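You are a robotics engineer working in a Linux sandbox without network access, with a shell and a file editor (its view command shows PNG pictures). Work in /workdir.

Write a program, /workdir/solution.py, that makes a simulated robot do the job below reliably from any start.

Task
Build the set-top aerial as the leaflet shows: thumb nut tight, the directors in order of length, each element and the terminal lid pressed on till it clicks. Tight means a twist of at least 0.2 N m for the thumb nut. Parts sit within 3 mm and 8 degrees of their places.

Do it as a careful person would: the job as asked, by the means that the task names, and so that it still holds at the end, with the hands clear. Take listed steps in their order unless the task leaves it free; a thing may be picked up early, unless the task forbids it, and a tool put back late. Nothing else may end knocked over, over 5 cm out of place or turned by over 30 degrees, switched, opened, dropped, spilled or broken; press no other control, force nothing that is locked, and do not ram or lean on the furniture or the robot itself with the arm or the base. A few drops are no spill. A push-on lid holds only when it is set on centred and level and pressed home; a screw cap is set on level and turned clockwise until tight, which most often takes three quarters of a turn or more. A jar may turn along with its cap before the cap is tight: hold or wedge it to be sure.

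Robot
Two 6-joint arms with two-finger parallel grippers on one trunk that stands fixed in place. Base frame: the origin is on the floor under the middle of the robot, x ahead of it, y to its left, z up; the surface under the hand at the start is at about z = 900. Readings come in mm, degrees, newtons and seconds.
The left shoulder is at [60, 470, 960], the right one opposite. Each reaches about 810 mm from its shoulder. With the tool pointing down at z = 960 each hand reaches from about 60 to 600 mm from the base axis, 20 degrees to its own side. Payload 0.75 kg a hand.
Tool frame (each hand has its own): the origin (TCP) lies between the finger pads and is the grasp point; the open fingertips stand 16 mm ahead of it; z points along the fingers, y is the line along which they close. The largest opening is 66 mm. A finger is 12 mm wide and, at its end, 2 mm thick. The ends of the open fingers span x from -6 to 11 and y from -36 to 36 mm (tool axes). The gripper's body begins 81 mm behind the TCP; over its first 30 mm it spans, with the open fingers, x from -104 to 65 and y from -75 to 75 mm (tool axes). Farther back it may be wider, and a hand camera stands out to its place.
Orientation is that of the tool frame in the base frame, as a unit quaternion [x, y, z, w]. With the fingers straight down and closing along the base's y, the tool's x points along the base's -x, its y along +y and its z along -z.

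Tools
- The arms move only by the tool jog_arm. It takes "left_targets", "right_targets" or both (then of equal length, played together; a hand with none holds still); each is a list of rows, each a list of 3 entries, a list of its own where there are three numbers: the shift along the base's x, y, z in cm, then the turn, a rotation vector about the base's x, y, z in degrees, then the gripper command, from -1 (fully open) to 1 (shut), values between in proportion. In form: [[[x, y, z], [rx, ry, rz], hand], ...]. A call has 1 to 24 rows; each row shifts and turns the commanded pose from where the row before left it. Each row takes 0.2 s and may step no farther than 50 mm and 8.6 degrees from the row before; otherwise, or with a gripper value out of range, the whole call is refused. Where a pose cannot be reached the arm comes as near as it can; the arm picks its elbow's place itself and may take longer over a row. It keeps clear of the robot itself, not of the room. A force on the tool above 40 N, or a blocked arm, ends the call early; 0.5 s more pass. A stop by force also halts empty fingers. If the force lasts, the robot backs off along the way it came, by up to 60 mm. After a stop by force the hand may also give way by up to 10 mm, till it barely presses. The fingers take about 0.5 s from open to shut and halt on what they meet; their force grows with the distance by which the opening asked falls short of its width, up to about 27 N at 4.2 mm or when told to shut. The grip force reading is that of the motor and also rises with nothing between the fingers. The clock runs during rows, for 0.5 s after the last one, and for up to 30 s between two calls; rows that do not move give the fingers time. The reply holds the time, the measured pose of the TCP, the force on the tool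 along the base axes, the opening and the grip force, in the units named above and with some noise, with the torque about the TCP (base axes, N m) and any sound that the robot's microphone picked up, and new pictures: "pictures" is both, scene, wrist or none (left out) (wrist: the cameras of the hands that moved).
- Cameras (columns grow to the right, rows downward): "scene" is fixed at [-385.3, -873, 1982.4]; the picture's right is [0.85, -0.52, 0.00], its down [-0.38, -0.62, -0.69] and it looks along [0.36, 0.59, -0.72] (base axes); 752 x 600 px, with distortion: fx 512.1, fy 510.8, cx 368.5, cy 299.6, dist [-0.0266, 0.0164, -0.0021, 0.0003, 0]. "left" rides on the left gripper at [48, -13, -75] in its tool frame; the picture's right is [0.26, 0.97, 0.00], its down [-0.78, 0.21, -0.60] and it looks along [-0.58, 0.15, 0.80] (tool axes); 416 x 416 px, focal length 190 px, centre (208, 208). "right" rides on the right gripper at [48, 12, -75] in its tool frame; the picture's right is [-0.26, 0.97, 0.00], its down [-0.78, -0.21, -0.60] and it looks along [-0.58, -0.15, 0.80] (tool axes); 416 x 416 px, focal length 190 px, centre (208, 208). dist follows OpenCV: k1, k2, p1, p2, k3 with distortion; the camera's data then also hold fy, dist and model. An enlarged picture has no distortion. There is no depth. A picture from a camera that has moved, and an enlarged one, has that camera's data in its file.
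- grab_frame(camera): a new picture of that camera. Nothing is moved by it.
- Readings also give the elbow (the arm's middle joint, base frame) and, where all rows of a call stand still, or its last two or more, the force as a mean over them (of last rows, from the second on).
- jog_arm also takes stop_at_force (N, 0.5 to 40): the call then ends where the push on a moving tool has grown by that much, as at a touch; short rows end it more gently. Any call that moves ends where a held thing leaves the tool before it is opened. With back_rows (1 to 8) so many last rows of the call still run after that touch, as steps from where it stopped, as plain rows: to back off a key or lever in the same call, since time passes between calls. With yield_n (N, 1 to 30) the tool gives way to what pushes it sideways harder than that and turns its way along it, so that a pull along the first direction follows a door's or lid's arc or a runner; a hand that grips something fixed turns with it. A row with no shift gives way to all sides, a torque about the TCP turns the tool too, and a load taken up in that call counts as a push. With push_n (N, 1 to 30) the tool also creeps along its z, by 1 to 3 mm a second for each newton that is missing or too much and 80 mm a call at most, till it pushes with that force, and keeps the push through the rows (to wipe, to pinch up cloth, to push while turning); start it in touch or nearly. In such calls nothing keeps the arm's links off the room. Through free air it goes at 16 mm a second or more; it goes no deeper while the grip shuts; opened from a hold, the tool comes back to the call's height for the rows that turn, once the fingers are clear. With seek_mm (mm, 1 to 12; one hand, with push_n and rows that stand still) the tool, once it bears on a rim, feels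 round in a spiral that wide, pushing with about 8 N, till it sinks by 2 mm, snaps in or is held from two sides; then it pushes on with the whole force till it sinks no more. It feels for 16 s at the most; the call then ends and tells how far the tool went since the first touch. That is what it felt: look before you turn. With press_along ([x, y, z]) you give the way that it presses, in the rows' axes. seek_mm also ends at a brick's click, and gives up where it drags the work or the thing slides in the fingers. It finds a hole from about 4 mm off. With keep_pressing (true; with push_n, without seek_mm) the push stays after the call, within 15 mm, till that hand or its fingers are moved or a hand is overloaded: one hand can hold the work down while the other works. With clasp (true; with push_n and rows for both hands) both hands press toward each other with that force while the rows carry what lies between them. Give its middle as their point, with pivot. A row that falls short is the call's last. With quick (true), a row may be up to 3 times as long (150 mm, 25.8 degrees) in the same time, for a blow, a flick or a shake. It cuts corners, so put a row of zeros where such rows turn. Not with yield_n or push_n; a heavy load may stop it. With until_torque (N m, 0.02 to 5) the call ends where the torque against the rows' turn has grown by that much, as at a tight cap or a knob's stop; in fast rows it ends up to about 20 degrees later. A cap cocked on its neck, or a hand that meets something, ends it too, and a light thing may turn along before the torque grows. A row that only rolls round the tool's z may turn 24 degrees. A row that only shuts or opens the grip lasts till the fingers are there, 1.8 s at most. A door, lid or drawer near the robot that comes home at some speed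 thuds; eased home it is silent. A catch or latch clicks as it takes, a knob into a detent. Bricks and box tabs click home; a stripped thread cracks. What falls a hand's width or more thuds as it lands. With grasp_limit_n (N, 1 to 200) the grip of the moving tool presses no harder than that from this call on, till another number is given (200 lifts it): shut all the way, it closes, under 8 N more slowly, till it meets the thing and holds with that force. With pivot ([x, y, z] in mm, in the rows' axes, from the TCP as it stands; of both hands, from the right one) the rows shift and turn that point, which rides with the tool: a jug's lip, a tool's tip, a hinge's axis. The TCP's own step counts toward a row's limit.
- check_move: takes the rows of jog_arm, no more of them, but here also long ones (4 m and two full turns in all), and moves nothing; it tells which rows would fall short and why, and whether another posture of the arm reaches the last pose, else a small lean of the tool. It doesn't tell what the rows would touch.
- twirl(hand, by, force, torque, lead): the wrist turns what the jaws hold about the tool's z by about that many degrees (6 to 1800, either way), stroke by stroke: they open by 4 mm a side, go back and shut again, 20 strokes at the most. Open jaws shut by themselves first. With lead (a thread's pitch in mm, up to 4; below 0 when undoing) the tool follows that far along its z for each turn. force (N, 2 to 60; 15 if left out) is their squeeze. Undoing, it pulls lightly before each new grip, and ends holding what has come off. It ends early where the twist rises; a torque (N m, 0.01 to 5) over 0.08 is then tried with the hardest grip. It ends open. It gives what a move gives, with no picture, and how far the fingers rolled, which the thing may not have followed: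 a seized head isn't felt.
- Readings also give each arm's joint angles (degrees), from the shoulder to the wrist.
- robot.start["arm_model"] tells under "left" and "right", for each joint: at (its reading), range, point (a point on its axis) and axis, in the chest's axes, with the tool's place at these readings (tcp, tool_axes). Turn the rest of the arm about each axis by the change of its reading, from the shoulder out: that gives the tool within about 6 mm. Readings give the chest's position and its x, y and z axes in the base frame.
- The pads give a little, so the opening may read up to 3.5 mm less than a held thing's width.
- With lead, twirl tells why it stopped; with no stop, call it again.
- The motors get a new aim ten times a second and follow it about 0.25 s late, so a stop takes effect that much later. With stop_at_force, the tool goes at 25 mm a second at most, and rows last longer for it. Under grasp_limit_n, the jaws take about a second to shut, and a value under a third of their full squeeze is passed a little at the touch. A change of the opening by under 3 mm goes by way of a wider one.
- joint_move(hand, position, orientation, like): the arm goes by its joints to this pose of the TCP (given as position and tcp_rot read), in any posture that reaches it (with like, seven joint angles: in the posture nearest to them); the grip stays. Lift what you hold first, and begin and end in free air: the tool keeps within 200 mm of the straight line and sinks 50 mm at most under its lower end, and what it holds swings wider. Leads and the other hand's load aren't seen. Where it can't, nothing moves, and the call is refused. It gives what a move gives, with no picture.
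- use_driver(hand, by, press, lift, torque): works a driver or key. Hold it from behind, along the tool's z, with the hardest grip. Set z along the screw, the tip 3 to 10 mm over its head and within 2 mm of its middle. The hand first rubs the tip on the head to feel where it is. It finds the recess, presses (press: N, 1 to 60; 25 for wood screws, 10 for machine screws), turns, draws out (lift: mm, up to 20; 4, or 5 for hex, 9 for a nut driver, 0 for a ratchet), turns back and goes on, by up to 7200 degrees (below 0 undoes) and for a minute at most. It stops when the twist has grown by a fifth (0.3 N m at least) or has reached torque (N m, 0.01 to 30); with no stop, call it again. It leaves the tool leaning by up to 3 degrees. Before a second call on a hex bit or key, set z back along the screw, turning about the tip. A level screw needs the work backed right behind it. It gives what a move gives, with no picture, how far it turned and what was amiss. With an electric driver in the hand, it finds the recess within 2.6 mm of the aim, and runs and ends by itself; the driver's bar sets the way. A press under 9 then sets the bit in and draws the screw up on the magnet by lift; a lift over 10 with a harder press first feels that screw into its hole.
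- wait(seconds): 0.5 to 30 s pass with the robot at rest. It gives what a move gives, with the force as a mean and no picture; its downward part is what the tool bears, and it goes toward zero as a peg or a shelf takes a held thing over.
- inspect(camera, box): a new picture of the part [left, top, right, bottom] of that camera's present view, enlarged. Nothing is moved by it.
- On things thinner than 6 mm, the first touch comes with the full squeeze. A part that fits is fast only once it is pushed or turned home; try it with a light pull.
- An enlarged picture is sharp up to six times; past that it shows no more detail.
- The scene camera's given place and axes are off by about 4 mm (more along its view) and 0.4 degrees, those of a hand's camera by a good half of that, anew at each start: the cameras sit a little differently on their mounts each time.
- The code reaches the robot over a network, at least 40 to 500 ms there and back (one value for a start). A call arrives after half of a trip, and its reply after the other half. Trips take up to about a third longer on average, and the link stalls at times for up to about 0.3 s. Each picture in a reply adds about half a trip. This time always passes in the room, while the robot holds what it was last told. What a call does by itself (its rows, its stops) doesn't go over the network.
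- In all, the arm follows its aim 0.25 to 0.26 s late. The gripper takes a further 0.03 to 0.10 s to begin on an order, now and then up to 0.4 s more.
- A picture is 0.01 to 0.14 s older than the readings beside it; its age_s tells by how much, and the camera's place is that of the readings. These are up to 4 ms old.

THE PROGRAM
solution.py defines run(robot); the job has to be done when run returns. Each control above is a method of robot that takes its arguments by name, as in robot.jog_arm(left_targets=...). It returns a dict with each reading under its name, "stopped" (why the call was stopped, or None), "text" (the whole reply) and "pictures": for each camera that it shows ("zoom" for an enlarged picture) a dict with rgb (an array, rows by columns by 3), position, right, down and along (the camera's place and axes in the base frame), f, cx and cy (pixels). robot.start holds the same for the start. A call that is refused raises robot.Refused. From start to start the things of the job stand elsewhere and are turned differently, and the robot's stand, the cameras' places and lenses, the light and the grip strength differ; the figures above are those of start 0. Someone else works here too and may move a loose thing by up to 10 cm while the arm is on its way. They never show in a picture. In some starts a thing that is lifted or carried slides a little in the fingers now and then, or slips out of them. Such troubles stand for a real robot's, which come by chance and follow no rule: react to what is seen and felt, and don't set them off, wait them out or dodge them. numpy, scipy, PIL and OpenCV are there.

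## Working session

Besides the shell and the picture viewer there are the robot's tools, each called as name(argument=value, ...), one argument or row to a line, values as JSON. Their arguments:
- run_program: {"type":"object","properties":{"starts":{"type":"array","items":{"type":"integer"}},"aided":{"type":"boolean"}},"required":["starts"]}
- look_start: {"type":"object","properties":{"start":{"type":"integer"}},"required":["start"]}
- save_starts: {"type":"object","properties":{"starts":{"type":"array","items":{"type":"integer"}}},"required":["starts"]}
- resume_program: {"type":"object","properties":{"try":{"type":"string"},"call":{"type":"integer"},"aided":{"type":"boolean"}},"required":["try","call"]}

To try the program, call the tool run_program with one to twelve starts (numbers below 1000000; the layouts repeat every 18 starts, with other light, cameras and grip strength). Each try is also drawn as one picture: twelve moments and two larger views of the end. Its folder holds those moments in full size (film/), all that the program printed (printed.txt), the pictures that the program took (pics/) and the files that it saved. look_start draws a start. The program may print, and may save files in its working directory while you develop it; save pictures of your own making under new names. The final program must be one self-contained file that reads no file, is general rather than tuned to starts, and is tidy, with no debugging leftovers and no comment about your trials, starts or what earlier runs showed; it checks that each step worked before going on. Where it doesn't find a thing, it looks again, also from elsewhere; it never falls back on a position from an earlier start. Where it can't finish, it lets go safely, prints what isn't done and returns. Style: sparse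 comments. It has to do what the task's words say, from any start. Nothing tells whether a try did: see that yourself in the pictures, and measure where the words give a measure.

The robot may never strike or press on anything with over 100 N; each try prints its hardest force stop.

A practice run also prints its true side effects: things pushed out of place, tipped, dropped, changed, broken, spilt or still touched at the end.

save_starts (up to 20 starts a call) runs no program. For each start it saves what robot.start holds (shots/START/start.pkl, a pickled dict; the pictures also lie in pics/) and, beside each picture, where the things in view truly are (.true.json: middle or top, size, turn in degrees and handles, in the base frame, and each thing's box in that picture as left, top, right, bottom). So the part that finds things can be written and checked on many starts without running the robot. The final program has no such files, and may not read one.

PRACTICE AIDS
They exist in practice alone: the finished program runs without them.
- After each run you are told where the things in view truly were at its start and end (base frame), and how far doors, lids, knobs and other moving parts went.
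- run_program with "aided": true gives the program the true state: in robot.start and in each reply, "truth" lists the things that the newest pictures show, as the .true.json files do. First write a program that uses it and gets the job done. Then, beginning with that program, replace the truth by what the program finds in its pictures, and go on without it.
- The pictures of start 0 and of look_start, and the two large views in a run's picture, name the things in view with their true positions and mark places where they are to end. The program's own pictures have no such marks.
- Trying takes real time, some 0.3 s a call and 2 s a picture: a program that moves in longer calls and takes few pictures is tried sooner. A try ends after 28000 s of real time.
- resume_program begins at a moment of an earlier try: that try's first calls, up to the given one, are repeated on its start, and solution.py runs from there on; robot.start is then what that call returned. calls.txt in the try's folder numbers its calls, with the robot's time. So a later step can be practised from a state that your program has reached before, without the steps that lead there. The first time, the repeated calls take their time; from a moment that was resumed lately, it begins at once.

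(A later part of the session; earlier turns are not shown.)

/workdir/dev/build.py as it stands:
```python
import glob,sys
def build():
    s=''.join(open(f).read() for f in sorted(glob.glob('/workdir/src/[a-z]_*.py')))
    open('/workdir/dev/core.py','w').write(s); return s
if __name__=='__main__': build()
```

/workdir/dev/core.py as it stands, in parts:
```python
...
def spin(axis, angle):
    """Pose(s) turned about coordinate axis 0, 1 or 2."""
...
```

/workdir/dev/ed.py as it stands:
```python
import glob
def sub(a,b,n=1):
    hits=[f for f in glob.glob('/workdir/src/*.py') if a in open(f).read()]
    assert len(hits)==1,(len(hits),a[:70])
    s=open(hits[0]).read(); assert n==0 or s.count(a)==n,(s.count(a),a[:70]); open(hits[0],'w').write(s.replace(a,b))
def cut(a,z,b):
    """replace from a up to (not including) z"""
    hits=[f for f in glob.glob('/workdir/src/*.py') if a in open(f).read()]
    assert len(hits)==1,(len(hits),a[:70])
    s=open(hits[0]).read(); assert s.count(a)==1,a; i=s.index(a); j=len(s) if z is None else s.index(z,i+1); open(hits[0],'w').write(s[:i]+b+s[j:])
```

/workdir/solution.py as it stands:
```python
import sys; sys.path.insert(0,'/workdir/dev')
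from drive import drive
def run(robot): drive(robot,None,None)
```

```bash
cd /workdir; for r in runs/034_*; do echo $r $(grep -c "< *lower boom.*False" $r/log.txt) $(grep -c "< *lower boom.*True" $r/log.txt) $(grep -c "no free spot" $r/log.txt); done; awk '/> *insert boom/{f=1} /fit_part_nut/{f=0} f' runs/034_start200/log.txt | grep -v "insp\|track\|feel" | cut -c1-150 | head -90
```

```text
runs/034_start1800 0 1 0
runs/034_start200 5 1 0
runs/034_start201 1 1 0
runs/034_start202 0 1 0
runs/034_start204 0 1 0
runs/034_start205 0 1 0
runs/034_start206 0 1 0
runs/034_start209 0 1 0
runs/034_start211 0 1 0
runs/034_start212 2 1 14
runs/034_start213 0 1 0
runs/034_start215 1 1 0
> insert boom
>  carry boom <(1, 4, 4)>
#256 jog_  L [270.6 371.4 1188.8] F[3.6 -1.9 3.6] w30.3/0.0   
<   rest left ->   
#257 jog_  R [371.7 -49.6 1074.9] F[6.4 6.4 -0.1] w14.4/29.1   
<  carry boom <(1, 4, 4)> -> 0  
>  line_up boom 0
#259 jog_  L [287.0 19.9 1125.8] F[-1.1 2.5 1.4] w30.3/0.1   
<   watch boom 1 -> True (369.5 -34.9 1052.1 y92 t1.1) s0.37 [true d[-1.5 -0.8  1.6] y93 t1.0] 
#261 jog_  R [370.6 -50.0 1068.9] F[1.5 1.2 1.8] w14.4/29.2   
#264 jog_  L [366.7 114.0 1157.3] F[-4.6 3.3 -4.0] w30.3/0.1   
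#265 jog_  L [377.0 126.6 1211.9] F[-6.4 2.7 -4.6] w30.3/0.1   
<   watch boom 2 -> True (368.3 -33.6 1043.8 y93 t0.4) s0.55 [true d[-1.7  0.4  1.8] y93 t0.0] 3s
#267 jog_  R [370.4 -51.5 1061.8] F[0.4 0.7 2.1] w14.4/28.7   
#268 jog_  R [369.8 -51.8 1061.5] F[-4.4 -3.2 -1.7] w14.3/29.0   
#269 jog_  R [370.0 -52.2 1061.5] F[-3.1 -3.5 -2.0] w14.3/28.8   
<  line_up boom 0 -> (369.0 -54.1 1026.8 y-88 t130.3)  4s
>  lower boom (369.0 -54.1 1026.8 y-88 t130.3)
#270 jog_  R [372.1 -50.0 1061.8] F[2.3 0.7 5.1] w14.3/29.1   
#271 jog_  R [371.9 -50.7 1060.9] F[-6.0 -3.8 0.0] w14.3/28.7   
<  lower boom (369.0 -54.1 1026.8 y-88 t130.3) -> False (369.4 -33.8 1038.8 y93 t1.0) s0.55 [true d[-1.7  0.1  2.3] y93 t2.0] 
#272 jog_  R [372.5 -50.5 1068.1] F[0.0 1.1 -4.8] w14.3/28.7   
>  line_up boom 1
#274 jog_  L [264.9 22.0 1145.6] F[-0.1 -7.3 2.2] w30.3/0.0   
#276 jog_  L [376.6 49.2 1167.7] F[-6.2 4.2 -4.3] w30.3/0.0   
<   watch boom 2 -> True (370.4 -33.5 1050.3 y93 t1.6) s0.32 [true d[-2.8  0.6  2.3] y93 t2.0] 4s
#278 jog_  R [372.2 -51.5 1066.4] F[7.3 6.9 0.7] w14.3/28.9   
#280 jog_  L [309.9 108.2 1102.4] F[2.8 -6.6 1.4] w30.3/0.1   
#281 jog_  L [243.9 59.8 1061.1] F[-0.5 -0.8 2.0] w30.3/0.0   
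#283 jog_  L [314.7 99.7 1065.1] F[-3.0 4.4 -3.0] w30.3/0.0   
#284 jog_  L [341.9 59.3 1187.7] F[-2.8 2.2 -2.1] w30.3/0.1   
<   watch boom 2 -> True (368.3 -35.7 1046.5 y92 t0.6) s0.44 [true d[-2.8  0.4  2.5] y92 t1.0] 
#286 jog_  R [370.9 -52.7 1062.5] F[1.6 1.3 1.8] w14.3/29.0   
#287 jog_  R [372.2 -53.3 1061.4] F[-5.4 -4.3 -2.2] w14.3/28.3   
#288 jog_  R [372.7 -53.0 1061.7] F[-5.2 -4.1 -2.7] w14.3/28.9   
<  line_up boom 1 -> (370.4 -55.0 1025.7 y-88 t128.8)  6s
>  lower boom (370.4 -55.0 1025.7 y-88 t128.8)
#289 jog_  R [373.9 -50.8 1059.1] F[-0.3 0.8 5.1] w14.3/28.8   
#290 jog_  R [372.5 -51.6 1058.5] F[-5.7 -3.9 0.0] w14.3/29.1   
<  lower boom (370.4 -55.0 1025.7 y-88 t128.8) -> False (368.7 -33.8 1037.5 y93 t0.9) s0.44 [true d[-3.4  0.2  3. ] y92 t5.0] 
#291 jog_  R [371.1 -52.9 1065.6] F[0.1 0.1 -4.5] w14.3/29.0   
>  line_up boom 2
#294 jog_  L [315.4 69.2 1123.3] F[2.7 -6.4 2.4] w30.3/0.0   
#295 jog_  L [266.8 32.3 1049.8] F[0.2 -1.5 2.3] w30.3/0.1   
<   watch boom 2 -> True (368.6 -35.0 1047.6 y92 t4.6) s0.47 [true d[-1.4  0.6  1.6] y93 t5.0] 2s
#297 jog_  R [373.0 -52.8 1064.0] F[7.4 6.3 0.4] w14.3/29.1   
#298 jog_  R [370.1 -55.1 1063.7] F[4.6 5.3 -0.9] w14.3/28.8   
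#301 jog_  L [316.9 130.2 1212.1] F[-0.4 -2.2 -1.4] w30.3/0.1   
#302 jog_  L [327.9 170.6 1093.9] F[0.1 -0.9 -2.9] w30.3/0.0   
#303 jog_  L [351.3 150.4 1176.0] F[0.9 -0.5 -1.7] w30.3/0.0   
#304 jog_  L [351.3 150.4 1176.3] F[2.4 -1.1 -1.5] w30.3/0.1   
<   watch boom 2 -> True (366.4 -37.5 1045.0 y93 t0.2) s0.57 [true d[-1.6  0.5  2. ] y93 t0.0] 2s
#306 jog_  R [371.0 -54.3 1060.7] F[0.4 -0.1 1.0] w14.3/29.2   
<  line_up boom 2 -> (368.7 -56.4 1024.5 y-85 t124.3)  5s
>  lower boom (368.7 -56.4 1024.5 y-85 t124.3)
#307 jog_  R [372.3 -53.4 1060.6] F[1.3 0.5 7.6] w14.3/29.2   
#308 jog_  R [372.1 -53.1 1059.7] F[-4.9 -3.7 1.9] w14.3/28.9   
<  lower boom (368.7 -56.4 1024.5 y-85 t124.3) -> False (369.5 -33.8 1038.7 y93 t1.2) s0.57 [true d[-1.6  1.2  2.2] y93 t2.0] 
#309 jog_  R [372.1 -53.9 1063.1] F[-0.9 1.0 -5.4] w14.3/29.1   
>  line_up boom 3
#311 jog_  L [308.6 119.5 1129.8] F[5.9 -3.0 2.8] w30.3/0.0   
#313 jog_  L [294.2 132.4 1044.2] F[1.1 0.0 2.1] w30.3/0.1   
#314 jog_  L [307.5 115.2 1023.8] F[-0.1 -0.8 1.9] w30.3/0.0   
#315 jog_  L [264.9 44.9 1062.1] F[-0.7 -0.2 2.1] w30.3/0.1   
#316 jog_  L [264.8 44.6 1061.5] F[-1.2 -0.3 2.2] w30.3/0.2   
<   watch boom 2 -> True (368.9 -34.6 1049.0 y94 t2.3) s0.54 [true d[-3.4  0.6  1.5] y93 t2.0] 
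#318 jog_  R [372.8 -52.6 1065.6] F[1.4 1.3 2.2] w14.3/28.8   
#321 jog_  L [300.8 131.3 1023.4] F[0.4 -1.0 -3.4] w30.3/0.0   
#322 jog_  L [332.0 107.5 1171.5] F[-0.6 -0.4 -2.7] w30.3/0.1   
<   watch boom 2 -> True (369.6 -33.9 1041.7 y92 t1.0) s0.54 [true d[-2.5  0.2  1.7] y92 t1.0] 
#324 jog_  R [372.7 -53.1 1063.4] F[0.1 1.5 1.5] w14.3/29.2   
<  line_up boom 3 -> (370.2 -55.0 1027.2 y-89 t122.8)  4s
>  lower boom (370.2 -55.0 1027.2 y-89 t122.8)
#325 jog_  R [374.4 -52.7 1060.4] F[3.9 0.7 6.9] w14.3/28.2   
#326 jog_  R [373.1 -53.4 1060.4] F[-4.7 -3.0 3.0] w14.3/28.8   
<  lower boom (370.2 -55.0 1027.2 y-89 t122.8) -> False (369.4 -33.4 1039.7 y92 t0.8) s0.54 [true d[-2.6  0.5  2.2] y92 t1.0] 
#327 jog_  R [372.8 -53.7 1062.0] F[-4.0 -3.3 -3.9] w14.3/28.1   
>  line_up boom 4
#330 jog_  L [244.4 58.6 1131.7] F[0.6 -0.3 2.0] w30.3/0.1   
<   watch boom 2 -> True (369.7 -34.0 1043.4 y92 t0.9) s0.63 [true d[-1.3  0.1  1.4] y92 t2.0] 
#332 jog_  R [369.9 -53.5 1068.1] F[7.0 4.4 0.4] w14.3/29.2   
#333 jog_  R [369.5 -53.8 1063.3] F[1.8 0.8 1.8] w14.3/29.3   
<  line_up boom 4 -> (367.3 -55.7 1027.7 y-87 t122.3)  
>  lower boom (367.3 -55.7 1027.7 y-87 t122.3)
#334 jog_  R [369.5 -53.4 1060.0] F[-3.5 -2.4 4.8] w14.3/28.6   
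#335 jog_  R [369.8 -53.2 1060.0] F[-5.9 -4.5 1.6] w14.3/29.6   
<  lower boom (367.3 -55.7 1027.7 y-87 t122.3) -> False (367.2 -34.0 1039.0 y92 t0.4) s0.63 [true d[-1.9 -0.   1. ] y93 t1.0] 
#336 jog_  R [369.2 -53.7 1065.6] F[0.6 1.7 -4.5] w14.3/28.7   
! insert boom :: the boom does not go onto its seat
PRINT Trying again: the boom does not go onto its seat.
```

```bash
cd /workdir; ls; ls src; wc -l src/*; python dev/build.py; wc dev/core.py; awk 'length>120' dev/core.py | wc -l
```

```text
dev
pics
runs
shots
solution.py
src
start0
tmp
__pycache__
a_geom.py
b_arm.py
c_view.py
d_shape.py
e_parts.py
f_fit.py
g_calib.py
h_find.py
i_room.py
j_grasp.py
k_look.py
l_handle.py
m_site.py
n_build.py
      0 src/__pycache__
    131 src/a_geom.py
    229 src/b_arm.py
    102 src/c_view.py
    101 src/d_shape.py
     65 src/e_parts.py
    177 src/f_fit.py
    149 src/g_calib.py
    337 src/h_find.py
    177 src/i_room.py
    126 src/j_grasp.py
    219 src/k_look.py
    247 src/l_handle.py
    197 src/m_site.py
    350 src/n_build.py
   2607 total
  2607  15828 133377 dev/core.py
0wc: src/__pycache__: Is a directory
```

```bash
cd /workdir; cat src/n_build.py
```

```text
# ---------------------------------------------------------------- building

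ENTRIES = {"mast": 34, "boom": 31.3, "nut": 16.3, "lid": 6}  # the height over its seat at which a part first touches
CLICKING = ("reflector", "dipole", "lid", *DIRECTORS)
TIGHT, SNUG = 0.2, 0.31  # the least twist and the one aimed for, in N m beyond that of the free-running nut
NUT_WIDTH, PITCH, STROKE = 24.8, 1.0, 280


def key_point(body):
    """Where a part meets its seat, in the part's frame."""
    return STUD_HOLE * EX * (body.name == "boom")


class Builder(SitePlanner):
    """Fits the parts in the leaflet's order."""

    def __init__(self, robot):
        super().__init__(robot)
        self.felt = [0.0]  # the twists measured on the nut

    @property
    def tight(self):
        return max(self.felt) > TIGHT + 0.04 or sum(twist > TIGHT for twist in self.felt) >= 4

    def host(self, body):
        return self.bodies[SEATS[body.name][0]]

    def seat(self, body):
        return self.host(body).pose @ SEATS[body.name][1]

    def height(self, body):
        return apply(inv(self.seat(body)) @ body.pose, key_point(body))[2]

    def sits(self, body):
        """Whether the part is on its seat; the boom droops and the nut stands high until it is tight."""
        seat, point = self.seat(body), key_point(body)
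        gap = apply(body.pose, point) - apply(seat, point)
        turn = norm(offset(alike(body.name, body.pose), seat)[:, 3:]).min()
        high, askew = {"nut": (12, 22), "boom": (5.5, 11)}.get(body.name, (4.6 if body.name == "lid" else 5.5, 9))
        return norm(gap[:2]) < 6.5 and abs(gap[2]) < high and turn < askew

    def carry_along(self, host, before):
        """What is fitted on a part that has moved has moved with it."""
        for body in self.fitted:
            if self.host(body) is host:
                old, body.local = body.local, host.local @ inv(before) @ body.local
                self.carry_along(body, old)

    def track(self, body, views):
        """Brings the pose of a part of the aerial up to date, and tells whether it was seen there."""
        before, pivot = body.local, pose(key_point(body))
        bases = [before @ spin(0, -np.degrees(np.arcsin(before[2, 1])))]
        if body.name in SEATS:
            seats = alike(body.name, self.seat(body))
            bases.append(seats[norm(offset(seats, before)).argmin()])
        turns = [np.eye(4), *spin(2, np.array([-3, 3])), *spin(1, np.array([-7, -3.5, 3.5, 7]))]
        starts = [base @ pivot @ turn @ inv(pivot) for base in bases for turn in turns[:7 if body.name in SEATS else 3]]
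        guess = refit(body, starts, views, self.others(body), (4, 4, 3, 1, 1, 3),
                      lambda where: 0.002 * norm(offset(where @ pivot, before @ pivot)))
        if guess.support > 0.8 * SURE:
            body.adopt(guess)
            self.carry_along(body, before)
        return guess.support > 0.8 * SURE

    def review(self, body):
        radius, views = np.clip(norm(body.shape.high) + 20, 40, 240), []
        for _ in range(2):
            views.append(self.look(body.middle, radius, views, 40, [body]))
        if body.name in CLICKING:
            self.track(self.host(body), views)
        return self.track(body, views)

    def boom_reversed(self):
        """The foot looks the same both ways round; only the boom on it tells which is which."""
        site, boom, views = self.bodies["foot"].pose, self.bodies["boom"], []
        for _ in range(3):
            views.append(self.look(apply(site, 115 * EZ), 300, views, 60))
        stud = pose(key_point(boom))
        swings = [stud @ spin(2, yaw) @ spin(1, droop) @ inv(stud) for yaw in (-3, 0, 3) for droop in (0, 3.5, 7)]
        supposed, reverse = (refit(boom, where @ swings, views, [], (4, 4, 4, 1, 3, 3), lambda _: 0).support
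                             for where in layout(alike("foot", site))["boom"])
        return reverse > max(supposed + 0.08, 0.8 * SURE)

    def find_aerial(self):
        foot, before = self.bodies["foot"], self.bodies["foot"].local
        if not self.review(foot):
            self.locate(foot)
            foot.local = found = foot.local @ spin(2, 180 * (angle(before[:3, 0], foot.pose[:3, 0]) > 90))
            self.carry_along(foot, before)
            if self.bodies["boom"] in self.fitted and self.boom_reversed():
                foot.local = found @ spin(2, 180)
                self.carry_along(foot, found)
        for body in self.fitted[:2]:
            self.review(body)

    def watch(self, body, sides=2):
        """Measures a held part and its seat together, with its own hand's camera and with the other one's."""
        host, entry = self.host(body), ENTRIES.get(body.name, 9)
        point = apply(self.seat(body), key_point(body) + (entry + 6) * EZ)
        radius = {"nut": 32, "lid": 45}.get(body.name, 75)
        views = [self.zoom(body.holder, point, 0.8 * radius)]
        for _ in range(sides):
            views.append(self.look(point, radius, views, 25, [body, host]))
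        self.feel(body, views)
        if not self.track(host, views):
            self.find_aerial()
            return False
        before = host.local
        fit([body, host], views, self.others(body, host), (2.5, 1.5, 1.2), leeway=(2, 2, 2, 1, 1, 1))
        self.carry_along(host, before)
        return body.support > 0.7 * SURE

    def line_up(self, body, attempt):
        """Holds the part just over its seat; later attempts aim a little beside where the last one stuck."""
        arm, entry = body.holder, ENTRIES.get(body.name, 9)
        aside = spin(2, 137 * attempt)[:3, 0] * 0.6 * np.sqrt(max(attempt - 1, 0))
        for _ in range(6):
            seen = self.watch(body, 1 if self.height(body) > entry + 10 else 2)
            goal = pose(aside - entry * EZ) @ self.seat(body) @ shift(z=entry) @ inv(body.local)
            error = offset(shift(z=entry + 5) @ goal, arm.tool)
            if not seen or norm(error[:2]) > 15 or norm(error[3:]) > 12:
                arm.follow(arm.line(shift(z=10) @ arm.tool, 5))
                self.hover(body)
            elif norm(error * (1, 1, 0.5, 1, 1, 1)) > 3.5:
                arm.settle(shift(z=entry + 5) @ goal, 2, step=5)
            else:
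                arm.settle(shift(z=entry + 3) @ goal, 0.7, step=3)
                return goal
        raise Trouble(f"the {body.name} does not line up with its seat")

    def hover(self, body):
        turned = self.carry(body, alike(body.name, self.seat(body)))
        body.local, body.holder.taken = alike(body.name, np.array([body.local, body.holder.taken]))[:, -turned]

    def lower(self, body, goal):
        """Lets a part down in short steps, and tells whether it went in."""
        arm, entry = body.holder, ENTRIES.get(body.name, 9)
        end = 7 if body.name == "nut" else 0
        for height in np.linspace(entry, end, 2 + int((entry - end) / 6))[1:]:
            arm.follow(arm.line(shift(z=height) @ goal, 2), free=False)
            if offset(arm.tool, goal)[2] > height + 2.5 and body.name not in CLICKING:
                pivot = shift(z=height) @ goal @ body.local @ pose(key_point(body))
                turns = np.sin(np.linspace(0, 4 * np.pi, 21)) * (12 if body.name == "nut" else 1.5)
                arm.follow(arm.along(pivot @ spin(2, turns) @ inv(pivot) @ shift(z=height) @ goal), free=False)
            if offset(arm.tool, goal)[2] > height + 3.2:
                break
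            # A boom that catches on the stud swings in the fingers instead of stopping the hand.
            if body.name == "boom" and self.watch(body, 1) and self.height(body) > height + 6:
                return False
        return offset(arm.tool, goal)[2] < end + 4.5

    def press(self, body, most):
        """Presses a held part on, harder and harder, square to the boom as that dips; tells whether it clicked."""
        arm, seats, trim = body.holder, alike(body.name, self.seat(body)), 0
        seat, socket = seats[norm(offset(seats, body.pose)).argmin()], self.bodies["foot"].pose @ shift(z=30)
        lever = (inv(socket) @ seat)[0, 3]
        for force in np.arange(3, most + 1, 1.5):
            sunk = max(2 - self.height(body), 0)
            if self.snapped or sunk > 6 + abs(lever) / 16 or arm.reading("contact_force")[2] > most + 11:
                break
            aim = socket @ spin(1, np.degrees(sunk * lever / (lever ** 2 + 80 ** 2))) @ inv(socket) @ seat
            aim[2, 3] = body.pose[2, 3]
            lag = arm.line(aim @ inv(body.local))[-1] - arm.q
            trim = np.clip(trim + 0.6 * lag, -2 * SOFTNESS, 2 * SOFTNESS)
            arm.push(-force * aim[:3, 2], body.pose[:3, 3], lag + trim)
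        # Easing off a part that has clicked would pry it loose again, so that one is let go of under pressure.
        for _ in range(0 if self.snapped else 2):
            arm.push(-1.0 * EZ, body.pose[:3, 3])
        return self.snapped

    def insert(self, body):
        arm = body.holder
        self.hover(body)
        for attempt in range(9 if body.name == "nut" else 5):
            goal, self.snapped = self.line_up(body, attempt), False
            inside = self.lower(body, goal)
            if body.name in CLICKING:
                inside = self.press(body, 10 if inside else 5) or self.watch(body) and self.sits(body)
            elif inside:
                arm.push(-2.5 * EZ, apply(body.pose, key_point(body)))
            if inside:
                arm.let_go()
                arm.back_off()
                return
            arm.follow(arm.line(shift(z=ENTRIES.get(body.name, 9) + 6) @ goal, 4))
        raise Trouble(f"the {body.name} does not go onto its seat")

    def press_again(self, body):
        grasps, where = Grasps(body.name, body.shape), self.seat(body)
        body.local, self.snapped, self.popped = where, False, False
        cost = self.seat_costs(body, where, self.obstacles(body), turned=False) + grasps.costs
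        if not np.isfinite(cost.min()):
            raise NoWay(f"no hand gets at the {body.name}")
        side, index = np.unravel_index((cost + self.whims(cost.shape)).argmin(), cost.shape)
        arm = self.arms[side]
        self.grip(arm, body, grasps.tools[index], grasps.widths[index])
        self.press(body, 15)
        arm.let_go()
        arm.back_off()
        body.local = where

    def seen_seated(self, body):
        return any(self.review(body) and self.sits(body) for _ in range(2))

    def on_aerial(self, body):
        """Whether a part that was let go of up on the aerial is still there."""
        if body.holder or body.local is None:
            return False
        return norm(offset(body.pose, self.seat(body))[:3]) < 30 and self.review(body)

    def fit_part(self, body):
        if self.setbacks:
            self.find_aerial()
        aloft = self.on_aerial(body)
        if not (aloft and self.sits(body)):
            site = self.bodies["foot"].pose
            if not aloft:
                self.uncover(body, site)
            try:
                self.fetch(body, self.seat_costs(body, self.seat(body), self.obstacles(body)))
            except NoGrasp:
                self.move_aside(body, self.ghosts(site, body.name), self.onward_costs(body, site))
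                raise
            self.insert(body)
            if not self.snapped and not self.seen_seated(body):
                raise Trouble(f"the {body.name} is not on its seat")
        if body.name in CLICKING:
            if not self.snapped and self.missing_clicks() >= 0:
                self.press_again(body)
            if not self.snapped and self.missing_clicks() >= 0:
                raise Trouble(f"the {body.name} has not clicked")
            body.local = self.seat(body)
        self.fitted.append(body)
        self.snapped = False

    def missing_clicks(self):
        return sum(body.name in CLICKING for body in self.fitted) - self.clicks

    def mend(self):
        """After a pop, presses the parts on again, the latest first, till every click is accounted for."""
        covered = [self.host(body) for body in self.fitted]
        suspects = [body for body in self.fitted if body.name in CLICKING and body not in covered]
        for _ in range(len(suspects) + 6):
            if not suspects or not (self.popped or self.missing_clicks() > 0):
                break
            if not self.seen_seated(suspects[-1]):
                self.fitted.remove(suspects[-1])
                self.popped = False
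            else:
                try:
                    self.press_again(suspects[-1])
                except NoWay as trouble:
                    print(f"Not sure of a click: {trouble}.")
            if not self.popped:
                suspects.pop()
        self.clicks, self.snapped = self.clicks + self.missing_clicks(), False

    def twist(self, arm):
        return np.mean([self.call("wait", seconds=0.5)[f"{arm.name}_moment"][2] for _ in range(3)])

    def has_nut(self, arm):
        """Whether the fingers are square on the nut and clear of the boom, whose rubbing would pass for twist."""
        over_boom = apply(arm.tool, FINGERTIP)[2] - self.seat(self.bodies["nut"])[2, 3]
        return abs(arm.width - NUT_WIDTH) < 3 and over_boom > 1.5

    def twist_home(self, arm, free_twist):
        """Turns on in small steps, measuring each, and bears down to keep the foot still."""
        arm.push(-3.5 * EZ)
        for step in range(16):
            if not self.has_nut(arm):
                break
            self.felt.append(self.twist(arm) - free_twist)
            if self.felt[-1] > SNUG or arm.margin(arm.tool) < -3 or (step > 4 and max(self.felt[-5:]) < 0.06):
                break
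            arm.roll(np.clip(60 * (SNUG - self.felt[-1]), 4, 8))
        arm.push((0, 0, 0))

    def stroke(self, arm, twists):
        """Grips the nut and turns it as far as the wrist goes, or till it is tight."""
        arm.set_opening(0)
        for _ in range(2):
            if abs(arm.width - NUT_WIDTH) > 3:
                raise Trouble("the fingers have no hold on the nut")
            if arm.roll(STROKE / 2, until_torque=0.11)["stopped"] or arm.reading("moment")[2] > np.median(twists) + 0.1:
                self.twist_home(arm, np.median(twists))
                break
            twists.append(arm.reading("moment")[2])
        arm.set_opening(NUT_WIDTH + SLACK)

    def tighten(self):
        nut, twists = self.bodies["nut"], [0.05]
        if self.setbacks:
            self.find_aerial()
        arm = min(self.arms, key=lambda arm: strain(arm, screwing_pose(arm, nut.pose)))
        for strokes in range(16):
            if self.tight:
                return self.find_aerial()
            above, arm.opening = shift(z=12) @ screwing_pose(arm, nut.pose, 150), NUT_WIDTH + SLACK
            if strokes:
                arm.follow(arm.arc(arm.q, arm.ik(above)))
            else:
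                self.move(arm, shift(z=6) @ above)
            nearly_tight = max(self.felt[-5:]) > 0.12  # then the nut goes to the middle of the pads, which hold best
            if strokes % 3 == 0 or nearly_tight:
                own = self.zoom(arm, nut.middle, 30)
                nut.local = levelled(nut.local, nut.local[2, 3])
                if not self.track(nut, [own, self.look(nut.middle, 40, [own], 25, [nut], [self.other(arm)])]):
                    raise Trouble("the nut is not where it was")
            arm.settle(screwing_pose(arm, nut.pose, 150) @ shift(-FINGERTIP[0] * nearly_tight), 1.5, step=5)
            self.stroke(arm, twists)
            arm.settle(pose(above[:3, 3] + 12 * self.tight * EZ, arm.tool[:3, :3]), 3.5, step=6)
            nut.local[2, 3] = max(nut.local[2, 3] - PITCH * STROKE / 360, self.seat(nut)[2, 3])
        raise Trouble("the nut does not get tight")

    def remaining(self):
        return [name for name in SEATS if self.bodies[name] not in self.fitted]

    def build(self):
        self.survey()
        for name in MARKS:
            if self.bodies[name].support < 0.5:
                self.persist(self.locate, self.bodies[name], tries=3)
        self.persist(self.set_foot)
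        for _ in range(2 * len(SEATS)):
            if not self.remaining():
                return
            name = self.remaining()[0]
            self.persist(self.fit_part, self.bodies[name])
            if name == "nut":
                self.persist(self.tighten)
            self.persist(self.mend)

    def finish(self):
        """Leaves the hands empty and clear of the aerial."""
        for arm in self.arms if self.room else ():
            with contextlib.suppress(Trouble):
                self.persist(self.rest, arm)


def run(robot):
    builder = Builder(robot)
    try:
        builder.build()
        print("The aerial is built.")
    except SETBACKS as trouble:
        undone = builder.remaining() + ["tightening the nut"] * (not builder.tight)
        print(f"Stopped: {trouble}. Not done: {', '.join(undone) or 'making sure of every click'}.")
    builder.finish()
```

```bash
cd /workdir/dev && python - <<'E'
from ed import *
sub("""        aside = spin(2, 137 * attempt)[:3, 0] * 0.6 * np.sqrt(max(attempt - 1, 0))""",
"""        aside = spin(2, 137 * attempt)[:3, 0] * (1.1 if body.name == "boom" else 0.6) * np.sqrt(max(attempt - 1, 0))""")
E
cd /workdir; python dev/build.py; awk 'length>120' dev/core.py | wc -l; rm -f tmp/droptest; cat dev/mocks; (time timeout 560 dev/mocks 138) 2>&1 | tail -20
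```

```text
0
#!/bin/sh
cd /workdir/dev; python build.py; echo ${@:-$(seq 0 17)} | tr ' ' '\n' | xargs -P2 -I{} sh -c 'sleep 0.$(( {} % 2 * 7 )); timeout 400 python mock.py {} 2>&1 | tail -3'
138 AttributeError("'Dummy' object has no attribute 'project'") calls 2 pics 2 time 64 cpu 64 mem 184 (518.1 -112.8 899.9 y117 t0.6) again::0 **:0 hand_over: move_aside:

real	1m4.238s
user	1m3.459s
sys	0m0.411s
```

```bash
cd /workdir/dev; cat mock.py; cat ../src/k_look.py
```

```text
"""kinematic dry run from a survey checkpoint"""
import build; build.build()
from drive import *
import glob
class Bot:
    class Refused(Exception): pass
    def __init__(s,ck):
        s.start={**ck['start'],**{k:v for k,v in ck['last'].items() if k not in('pictures','arm_model')}}; s.n=s.pics=0; s.t=s.start['time']; s.block={'left':0,'right':0}; s.turn=0; s.check=None
        s.T={h:pose(s.start[h+'_position'],Rotation.from_quat(s.start[h+'_tcp_rot']).as_matrix()) for h in s.block}; s.w={h:66 for h in s.block}
    def reply(s,**k):
        r={'stopped':None,'time':s.t,**k}; s.n+=1
        for h in s.T: r.update({h+'_position':s.T[h][:3,3],h+'_tcp_rot':Rotation.from_matrix(s.T[h][:3,:3]).as_quat(),h+'_width':s.w[h],h+'_moment':[0,0,.05]})
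        return r
    def jog_arm(s,**k):
        s.t+=.8+.2*max(len(k.get(h+'_targets',())) for h in s.T)
        for h in s.T:
            for d,t,g in k.get(h+'_targets',()):
                assert norm(d)<5 and norm(t)<8.6 and -1<=g<=1,(d,t,g)
                s.T[h]=nudged(s.T[h],np.r_[np.array(d)*10,t]); o=33*(1-g); s.w[h]=max(o,s.block[h]*(o==0)); s.check(h)
        if 'until_torque' in k: s.turn+=140
        return s.reply(**({'stopped':'torque'} if 'until_torque' in k and s.turn>700 else {}))
class Dummy:
    def __init__(s,arm): s.eye=(arm.tool@arm.mount)[:3,3]
def fakefit(bodies,views,*a,**k):
    for b in bodies: b.support=b.score=.6; b.traces=[]
    return bodies[0]
core.support=lambda *a:.6; core.fit=fakefit; core.polished=lambda b,v,o:fakefit([b.at(b.local)],v)
Arm.lead=lambda s,q,slack:s.fk(q-s.errors[:6]); Arm.push=lambda s,*a:None
class Mock(Builder):
    def zoom(s,arm,point,radius):
        s.robot.pics+=1; l=apply(inv(arm.tool@arm.mount),point); uv=l[:2]/l[2]*190
        if l[2]<0 or abs(uv).max()>200: s.P('**out of view',uv)
        return Dummy(arm)
    def feel(s,b,v): b.support=.6
    def track(s,b,v): return True
    def close_on(s,arm,b,g,w): s.robot.block[arm.name]=w-.5; s.P('      grasp',arm.name,ps(g),w,'tilt',round(angle((b.pose@g)[:3,2],-EZ))); return super().close_on(arm,b,g,w)
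    def press(s,b,most=0): s.snapped=True; s.clicks+=1; return True
    def twist(s,arm): return .4
    def stroke(s,arm,t): s.robot.block[arm.name]=24.3; super().stroke(arm,t)
def main(st):
    ck=pickle.load(open(sorted(glob.glob(f'/workdir/runs/*_start{st}/ck_*_set_foot.pkl'))[-1],'rb')); log=open(f'/workdir/tmp/mock{st}.txt','w')
    P=lambda *a:print(*a,file=log,flush=True)
    bot=Bot(ck); b=Mock(bot); b.P=P; Mock.survey=lambda s:restore(s,ck) or [setattr(a,'command',a.lead(a.q,0)) for a in s.arms] and None
    def check(h):
        A={a.name:(a,inverse(bot.T[a.name],pose(a.shoulder),a.side)+a.errors[:6]) for a in b.arms}
        (a,q),(o,p)=A[h],A['left' if h=='right' else 'right']
        m=np.minimum(q-a.errors[:6]-JOINT_LOW,JOINT_HIGH-q+a.errors[:6]).min()
        if not m>-6: P('**limit',h,q)
        balls=arm_balls(a,q,hand_balls(bot.w[h])); g=gaps(balls,arm_balls(o,p,hand_balls(bot.w[o.name]))).min()
        if g<1: P('**arms',round(g,1))
        c=min((b.room.clutter(balls[:,:3])-balls[:,3]).min(),(balls[:,2]-balls[:,3]).min()-TABLE)
        if c<0: P('**room',h,round(c,1))
        for x in b.others():
            L=apply(inv(x.pose if not x.holder else x.holder.fk(A[x.holder.name][1])@x.local),balls[:,:3]); near=norm(np.maximum(np.maximum(x.shape.low-L,L-x.shape.high),0))<balls[:,3]
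            if near.any() and x is not a.held:
                c=(cdist(L[near],x.shape.cloud).min(1)-balls[near,3]).min()
                if c<-1: P('**hit',h,x.name,round(c,1))
    bot.check=check
    instrument(Mock,P,ck=lambda b,l:P(f'== {l} call {bot.n} pics {bot.pics} time {bot.t:.0f} cpu {time.process_time():.0f}') if not l.startswith(('mend','rest')) else 0,names=[n for n in LOGGED if n not in 'survey feel track examine watch lower press twist twist_home line_up close_on locate'.split()])
    sys.stdout,out=log,sys.stdout
    try: b.build(); b.finish(); res='ok'
    except Exception as e: P(traceback.format_exc()); res=repr(e)[:100]
    sys.stdout=out; t=open(log.name).read().replace('**k','')
    print(st,res,f'calls {bot.n} pics {bot.pics} time {bot.t:.0f} cpu {time.process_time():.0f} mem {resource.getrusage(0).ru_maxrss>>10}',ps(b.bodies['foot'].local),*[f'{k}:{t.count(k)}' for k in('again:','**')],*[f'{k}:'+','.join(l.split()[2][:3] for l in t.split('\n') if l[:1]=='>' and f' {k} ' in l)[:50] for k in('hand_over','move_aside')],flush=True)
if __name__=='__main__': main(int(sys.argv[1]))


# ---------------------------------------------------------------- moving about and looking

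SURVEY = [  # the left hand's x, y, z, yaw, pitch and roll; the right hand mirrors them
    (260, 150, 1135, 10, -10, 0), (330, 200, 1135, -60, 0, -12), (360, 330, 1150, -75, -12, -8),
    (370, 470, 1180, -65, 0, -12), (340, 600, 1190, -80, -15, 0), (260, 620, 1190, -10, -18, 0),
    (330, 480, 1180, 5, 0, 10), (290, 340, 1150, -5, -22, -8), (370, 540, 1190, 70, -8, 10),
    (370, 400, 1160, 80, -15, 5), (360, 260, 1140, 65, 0, 12)]
SURVEY_MIDDLE = [(320, 110, 1125, 75, 0, 20), (290, 30, 1125, 0, -15, 20)]
REST = (270, 370, 1190, -25, -18, 0)
SURE = 0.36  # the support above which a fit is believed


def mirrored(arm, x, y, z, yaw, pitch, roll):
    return shift(x, arm.side * y, z) @ fingers_down(arm.side * yaw, pitch, arm.side * roll)


def balls_of(arm):
    return arm_balls(arm, arm.q, cargo_of(arm))


def heart(body):
    """The point of a part that is looked at."""
    return apply(body.pose, MARKS[body.name][1]) if body.name in MARKS else body.middle


def spots_on(body, point, radius):
    """A few points of a body, most of them near a given point."""
    cloud = apply(body.pose, body.shape.cloud)
    distances = norm(cloud - point)
    return cloud[np.argsort(distances)[(np.linspace(0, 0.9, 9) ** 2 * np.sum(distances < radius)).astype(int)]]


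def hidden_share(eyes, spots, bodies):
    hidden = np.zeros((len(spots), len(eyes)), bool)
    for body in bodies:
        if apply(body.pose, body.shape.corners)[:, 2].max() > spots[:, 2].min():
            back = inv(body.pose)
            hidden |= [body.shape.hides(apply(back, eyes), spot) for spot in apply(back, spots)]
    return hidden.mean(0)


class Workplace(Rig):
    """The robot together with what it knows of the table."""

    def __init__(self, robot):
        super().__init__(robot)
        self.bodies = {name: Body(name, shape) for name, shape in part_shapes().items()}
        self.room, self.calibration, self.fitted, self.setbacks = None, None, [], 0

    def others(self, *bodies):
        return [body for body in self.bodies.values() if body.local is not None and body not in bodies]

    def obstacles(self, *without, extra=(), beside=None):
        standing_about = [body for body in self.others(*without) if not body.holder]
        return Obstacles(self.room, [*standing_about, *extra], balls_of(beside) if beside else ())

    def travel(self, arm, goal):
        for _ in range(3):
            stations = Route(arm, goal, self.obstacles(beside=self.other(arm))).find()
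            arm.follow([q for a, b in zip([arm.q, *stations], stations) for q in arm.arc(a, b)])
            if norm(offset(arm.tool, goal)[:3]) < 20:
                return
        raise Trouble(f"the {arm.name} arm is held up")

    def rest(self, arm):
        self.travel(arm, mirrored(arm, *REST))

    def move(self, arm, goal):
        """Takes the tool to a pose; the other arm makes room if it is in the way."""
        other = self.other(arm)
        if arm.margin(goal) < -8:
            raise Trouble(f"the {arm.name} arm does not reach")
        if not other.held and gaps(arm_balls(arm, arm.ik(goal), cargo_of(arm)), balls_of(other)).min() < 70:
            self.rest(other)
        try:
            self.travel(arm, goal)
        except NoWay:
            if other.held:
                raise
            self.rest(other)
            self.travel(arm, goal)

    def photograph(self, arm):
        return View(arm, self.call("grab_frame", camera=arm.name)["pictures"][arm.name])

    def zoom(self, arm, point, radius):
        local = apply(inv(arm.tool @ arm.mount), point)
        half = np.clip(arm.f * radius * norm(local) / local[2] ** 2, 32, arm.centre.min() - 1)
        middle = np.clip(arm.centre + arm.f * local[:2] / local[2], half, 2 * arm.centre - half)
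        box = np.r_[middle - half, middle + half].tolist()
        return View(arm, self.call("inspect", camera=arm.name, box=box)["pictures"]["zoom"])

    def viewpoint(self, arm, point, radius, earlier, elevation, subjects):
        """The cost of the arm's best pose to look at a point from, and that pose."""
        other, distance = self.other(arm), np.clip(120 + 1.6 * radius, 220, 420)
        yaw, dip, roll, away = CHANCE.uniform((0, 12, 0, 0.7 * distance), (360, 88, 360, 560), (7000, 4)).T
        cameras = pose(point) @ spin(2, yaw) @ spin(1, 90 + dip) @ spin(2, roll) @ pose(np.outer(away, -EZ))
        tools = cameras @ spin(0, -35) @ inv(arm.mount)
        if angle(apply(inv(arm.tool @ arm.mount @ spin(0, 35)), point) * (0.5, 1, 1), EZ) < 9:
            tools[0] = arm.tool
        tools = tools[(arm.margin(tools) > 4) & (tools[:, 2, 3] > TABLE + (70 if subjects else 200))][:500]
        balls = arm_balls(arm, arm.ik(tools), hand_balls(FULL_OPENING))
        tools = tools[(self.obstacles().clearance(balls).min(1) > 28) & (gaps(balls, balls_of(other)).min(1) > 70)]
        if not len(tools):
            return np.inf, None
        eyes, hand = (tools @ arm.mount)[:, :3, 3], Body("hand", hand_shape(round(other.width)), other.tool)
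        hidden = hidden_share(eyes, point + np.r_[ring(14, 5, 0), ring(5, 3, 12)], [*self.others(*subjects), hand])
        for body in subjects:
            hidden += hidden_share(eyes, spots_on(body, point, radius), [*self.others(body), hand]) ** 2
        cost = (3.5 * hidden + np.abs(norm(eyes - point) - distance) / 250 + strain(arm, tools) / 2
                + np.abs(90 - angle(eyes - point, EZ) - elevation) / 40
                + np.sqrt(norm((arm.ik(tools) - arm.q) * Route.LEVERS)) / 18
                + sum(5 * (1 - norm(np.cross(unit(eyes - point), unit(view.eye - point)))) ** 1.5 for view in earlier))
        return cost.min(), tools[cost.argmin()]

    def look(self, point, radius, earlier=(), elevation=55, subjects=(), arms=None):
        """An enlarged view of a place from a free hand, from another side than the earlier views."""
        arms = arms or [arm for arm in self.arms if not arm.held]
        options = [(*self.viewpoint(arm, point, radius, earlier, elevation, subjects), arm) for arm in arms]
        _, tool, arm = min(options, key=lambda option: option[0])
        if tool is None:
            raise Trouble("no place to look from")
        if norm(offset(tool, arm.tool)) > 0.5:
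            self.travel(arm, tool)
        return self.zoom(arm, point, radius)

    def sweep(self):
        """Takes both hands over the whole table, picturing it from many sides."""
        views = []
        stops = [(self.arms, stop) for stop in SURVEY]
        stops += [([arm], stop) for arm in self.arms for stop in (*SURVEY_MIDDLE, REST)]
        for arms, stop in stops:
            self.play({arm: arm.rows(arm.arc(arm.q, arm.ik(mirrored(arm, *stop)))) for arm in arms})
            views += [self.photograph(arm) for arm in arms if stop is not REST]
        return views

    def survey(self):
        """Calibrates the arms and finds the parts and the clutter."""
        views = self.sweep()
        self.calibration = Calibration(self.arms, views)
        top, ground = TopView(views, 12), TopView(views, 2)
        foot, boom = self.bodies["foot"], self.bodies["boom"]
        foot.adopt(identify_flat(foot, top, views, []))
        for board in identify_boards(map(self.bodies.get, BOARDS), top, views, [foot]):
            self.bodies[board.name].adopt(board)
        boom.adopt(identify_flat(boom, top, views, self.others()))
        edge = ground.front_edge()
        votes = Votes(views, [PAINTS[paint] for paint, _, _ in MARKS.values()], WORK_LOW, WORK_HIGH, 6)
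        votes.shares[ground.covered(edge, self.others(), 70)[ground.cells(votes.grid)]] = 0
        votes.shares[apply(inv(edge), votes.grid)[..., 0] < -12] = 0
        for name in ("foot", "boom", *MARKS):
            body = self.bodies[name]
            if name in MARKS:
                for guess in identify(body, votes.marks(*MARKS[name][::2])[:12], views, self.others())[:1]:
                    body.adopt(guess)
            if body.support > SURE:
                votes.erase(body)
        grounded = [self.bodies[name] for name in ("foot", *BOARDS)]
        believed = [body for body in self.others(*grounded) if body.support > SURE]
        self.calibration.refine(grounded + believed, views, grounded)
        self.room = Room(ground, edge, self.others(), views)

    def examine(self, body, earlier, caution=0.1):
        """Looks closely at where a loose part is thought to be, and tells whether it is there."""
        radius, views = np.clip(norm(body.shape.high) + 12, 40, 240 if body.name in FLAT else 100), []
        for _ in range(2):
            views.append(self.look(body.middle, radius, views, subjects=[body]))
        earlier += views
        guess = self.recognised(body, views, earlier)
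        surprising = body.name != "foot" and (len(earlier) > 2 or norm(guess.middle - body.middle) > 6)
        if min(guess.score, guess.support) < SURE + caution * surprising:
            return False
        body.adopt(guess)
        self.calibration.learn(body)
        return True

    def recognised(self, body, views, earlier):
        """A part's best fit in close views; unless it plainly stands flat, it is also searched for afresh."""
        tries = [polished(body, views, self.others(body))]
        if body.name != "foot" and (tries[0].score < 0.62 or tries[0].local[2, 2] < 0.997):
            tries += [polished(other, views, self.others(body))
                      for other in self.candidates(body, earlier, heart(body), 60)[:1]]
        return best(tries)

    def candidates(self, body, views, centre, radius):
        others = self.others(body)
        if body.name == "foot":
            return [identify_flat(body, TopView(views, 12), views, others)]
        if body.name == "boom":
            return identify_fallen_boom(body, views, others)
        low, high = np.r_[centre[:2] - radius, TABLE + 3], np.r_[centre[:2] + radius, TABLE + 165]
        votes = Votes(views, [PAINTS[MARKS[body.name][0]]], low, high, 5)
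        for other in others:
            votes.erase(other)
        marks = votes.marks(*MARKS[body.name][::2])
        marks = marks[(self.room.clutter(marks) > 0) & (self.room.inset(marks) > -12)]
        low = marks[:, 2] < TABLE + 55
        return identify(body, np.r_[marks[low][:9], marks[~low][:4]], views, others)

    def locate(self, body):
        """Finds a loose part: where it was last, else near there, else anywhere on the table."""
        last, views = body.local, []
        places = [(self.room.edge[0, 3] + 130, y) for y in (-100, 150, -350, 400, -600, 600)]
        if last is not None:
            if body.holder or self.examine(body, views):
                return
            places = [body.middle[:2]] * 2 + sorted(places, key=lambda place: norm(place - body.middle[:2]))
        for caution, place in itertools.product((0.1, 0), places):
            centre, views = np.r_[place, TABLE + 15], views[-12:]
            for count in range(4):
                views.append(self.look(centre, 190, views[len(views) - count:], 65))
            for guess in self.candidates(body, views, centre, 230)[:2]:
                body.adopt(guess)
                if guess.score > 0.25 + caution and self.examine(body, views, caution):
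                    return
                body.local = last
        raise Lost(f"the {body.name} is nowhere to be seen")
```

```bash
cd /workdir; sed -i 's/b.support=b.score=.6;/b.support=b.score=.7;/' dev/mock.py; sed -i 's/^    def track(s,b,v): return True/&\n    def recognised(s,b,v,e): return core.polished(b,v,[])/' dev/mock.py; (time timeout 560 dev/mocks 138 139) 2>&1 | tail -20
```

```text
138 ok calls 394 pics 149 time 1190 cpu 118 mem 184 (406.2 -123.3 900.3 y84 t0.0) again::0 **:2 hand_over:boo,red,ora,blu move_aside:whi
139 ok calls 397 pics 153 time 1160 cpu 118 mem 186 (327.0 -60.0 899.0 y100 t0.0) again::0 **:0 hand_over:yel,yel,red move_aside:yel,blu,lid

real	2m0.118s
user	3m54.781s
sys	0m1.348s
```

```bash
cd /workdir; python dev/build.py; cp dev/core.py solution.py; cp dev/core.py tmp/final_v2.py; python -c "import solution"; grep '\*\*' tmp/mock138.txt
```

```text
**out of view [  81. -295.]
**out of view [  81. -295.]
```

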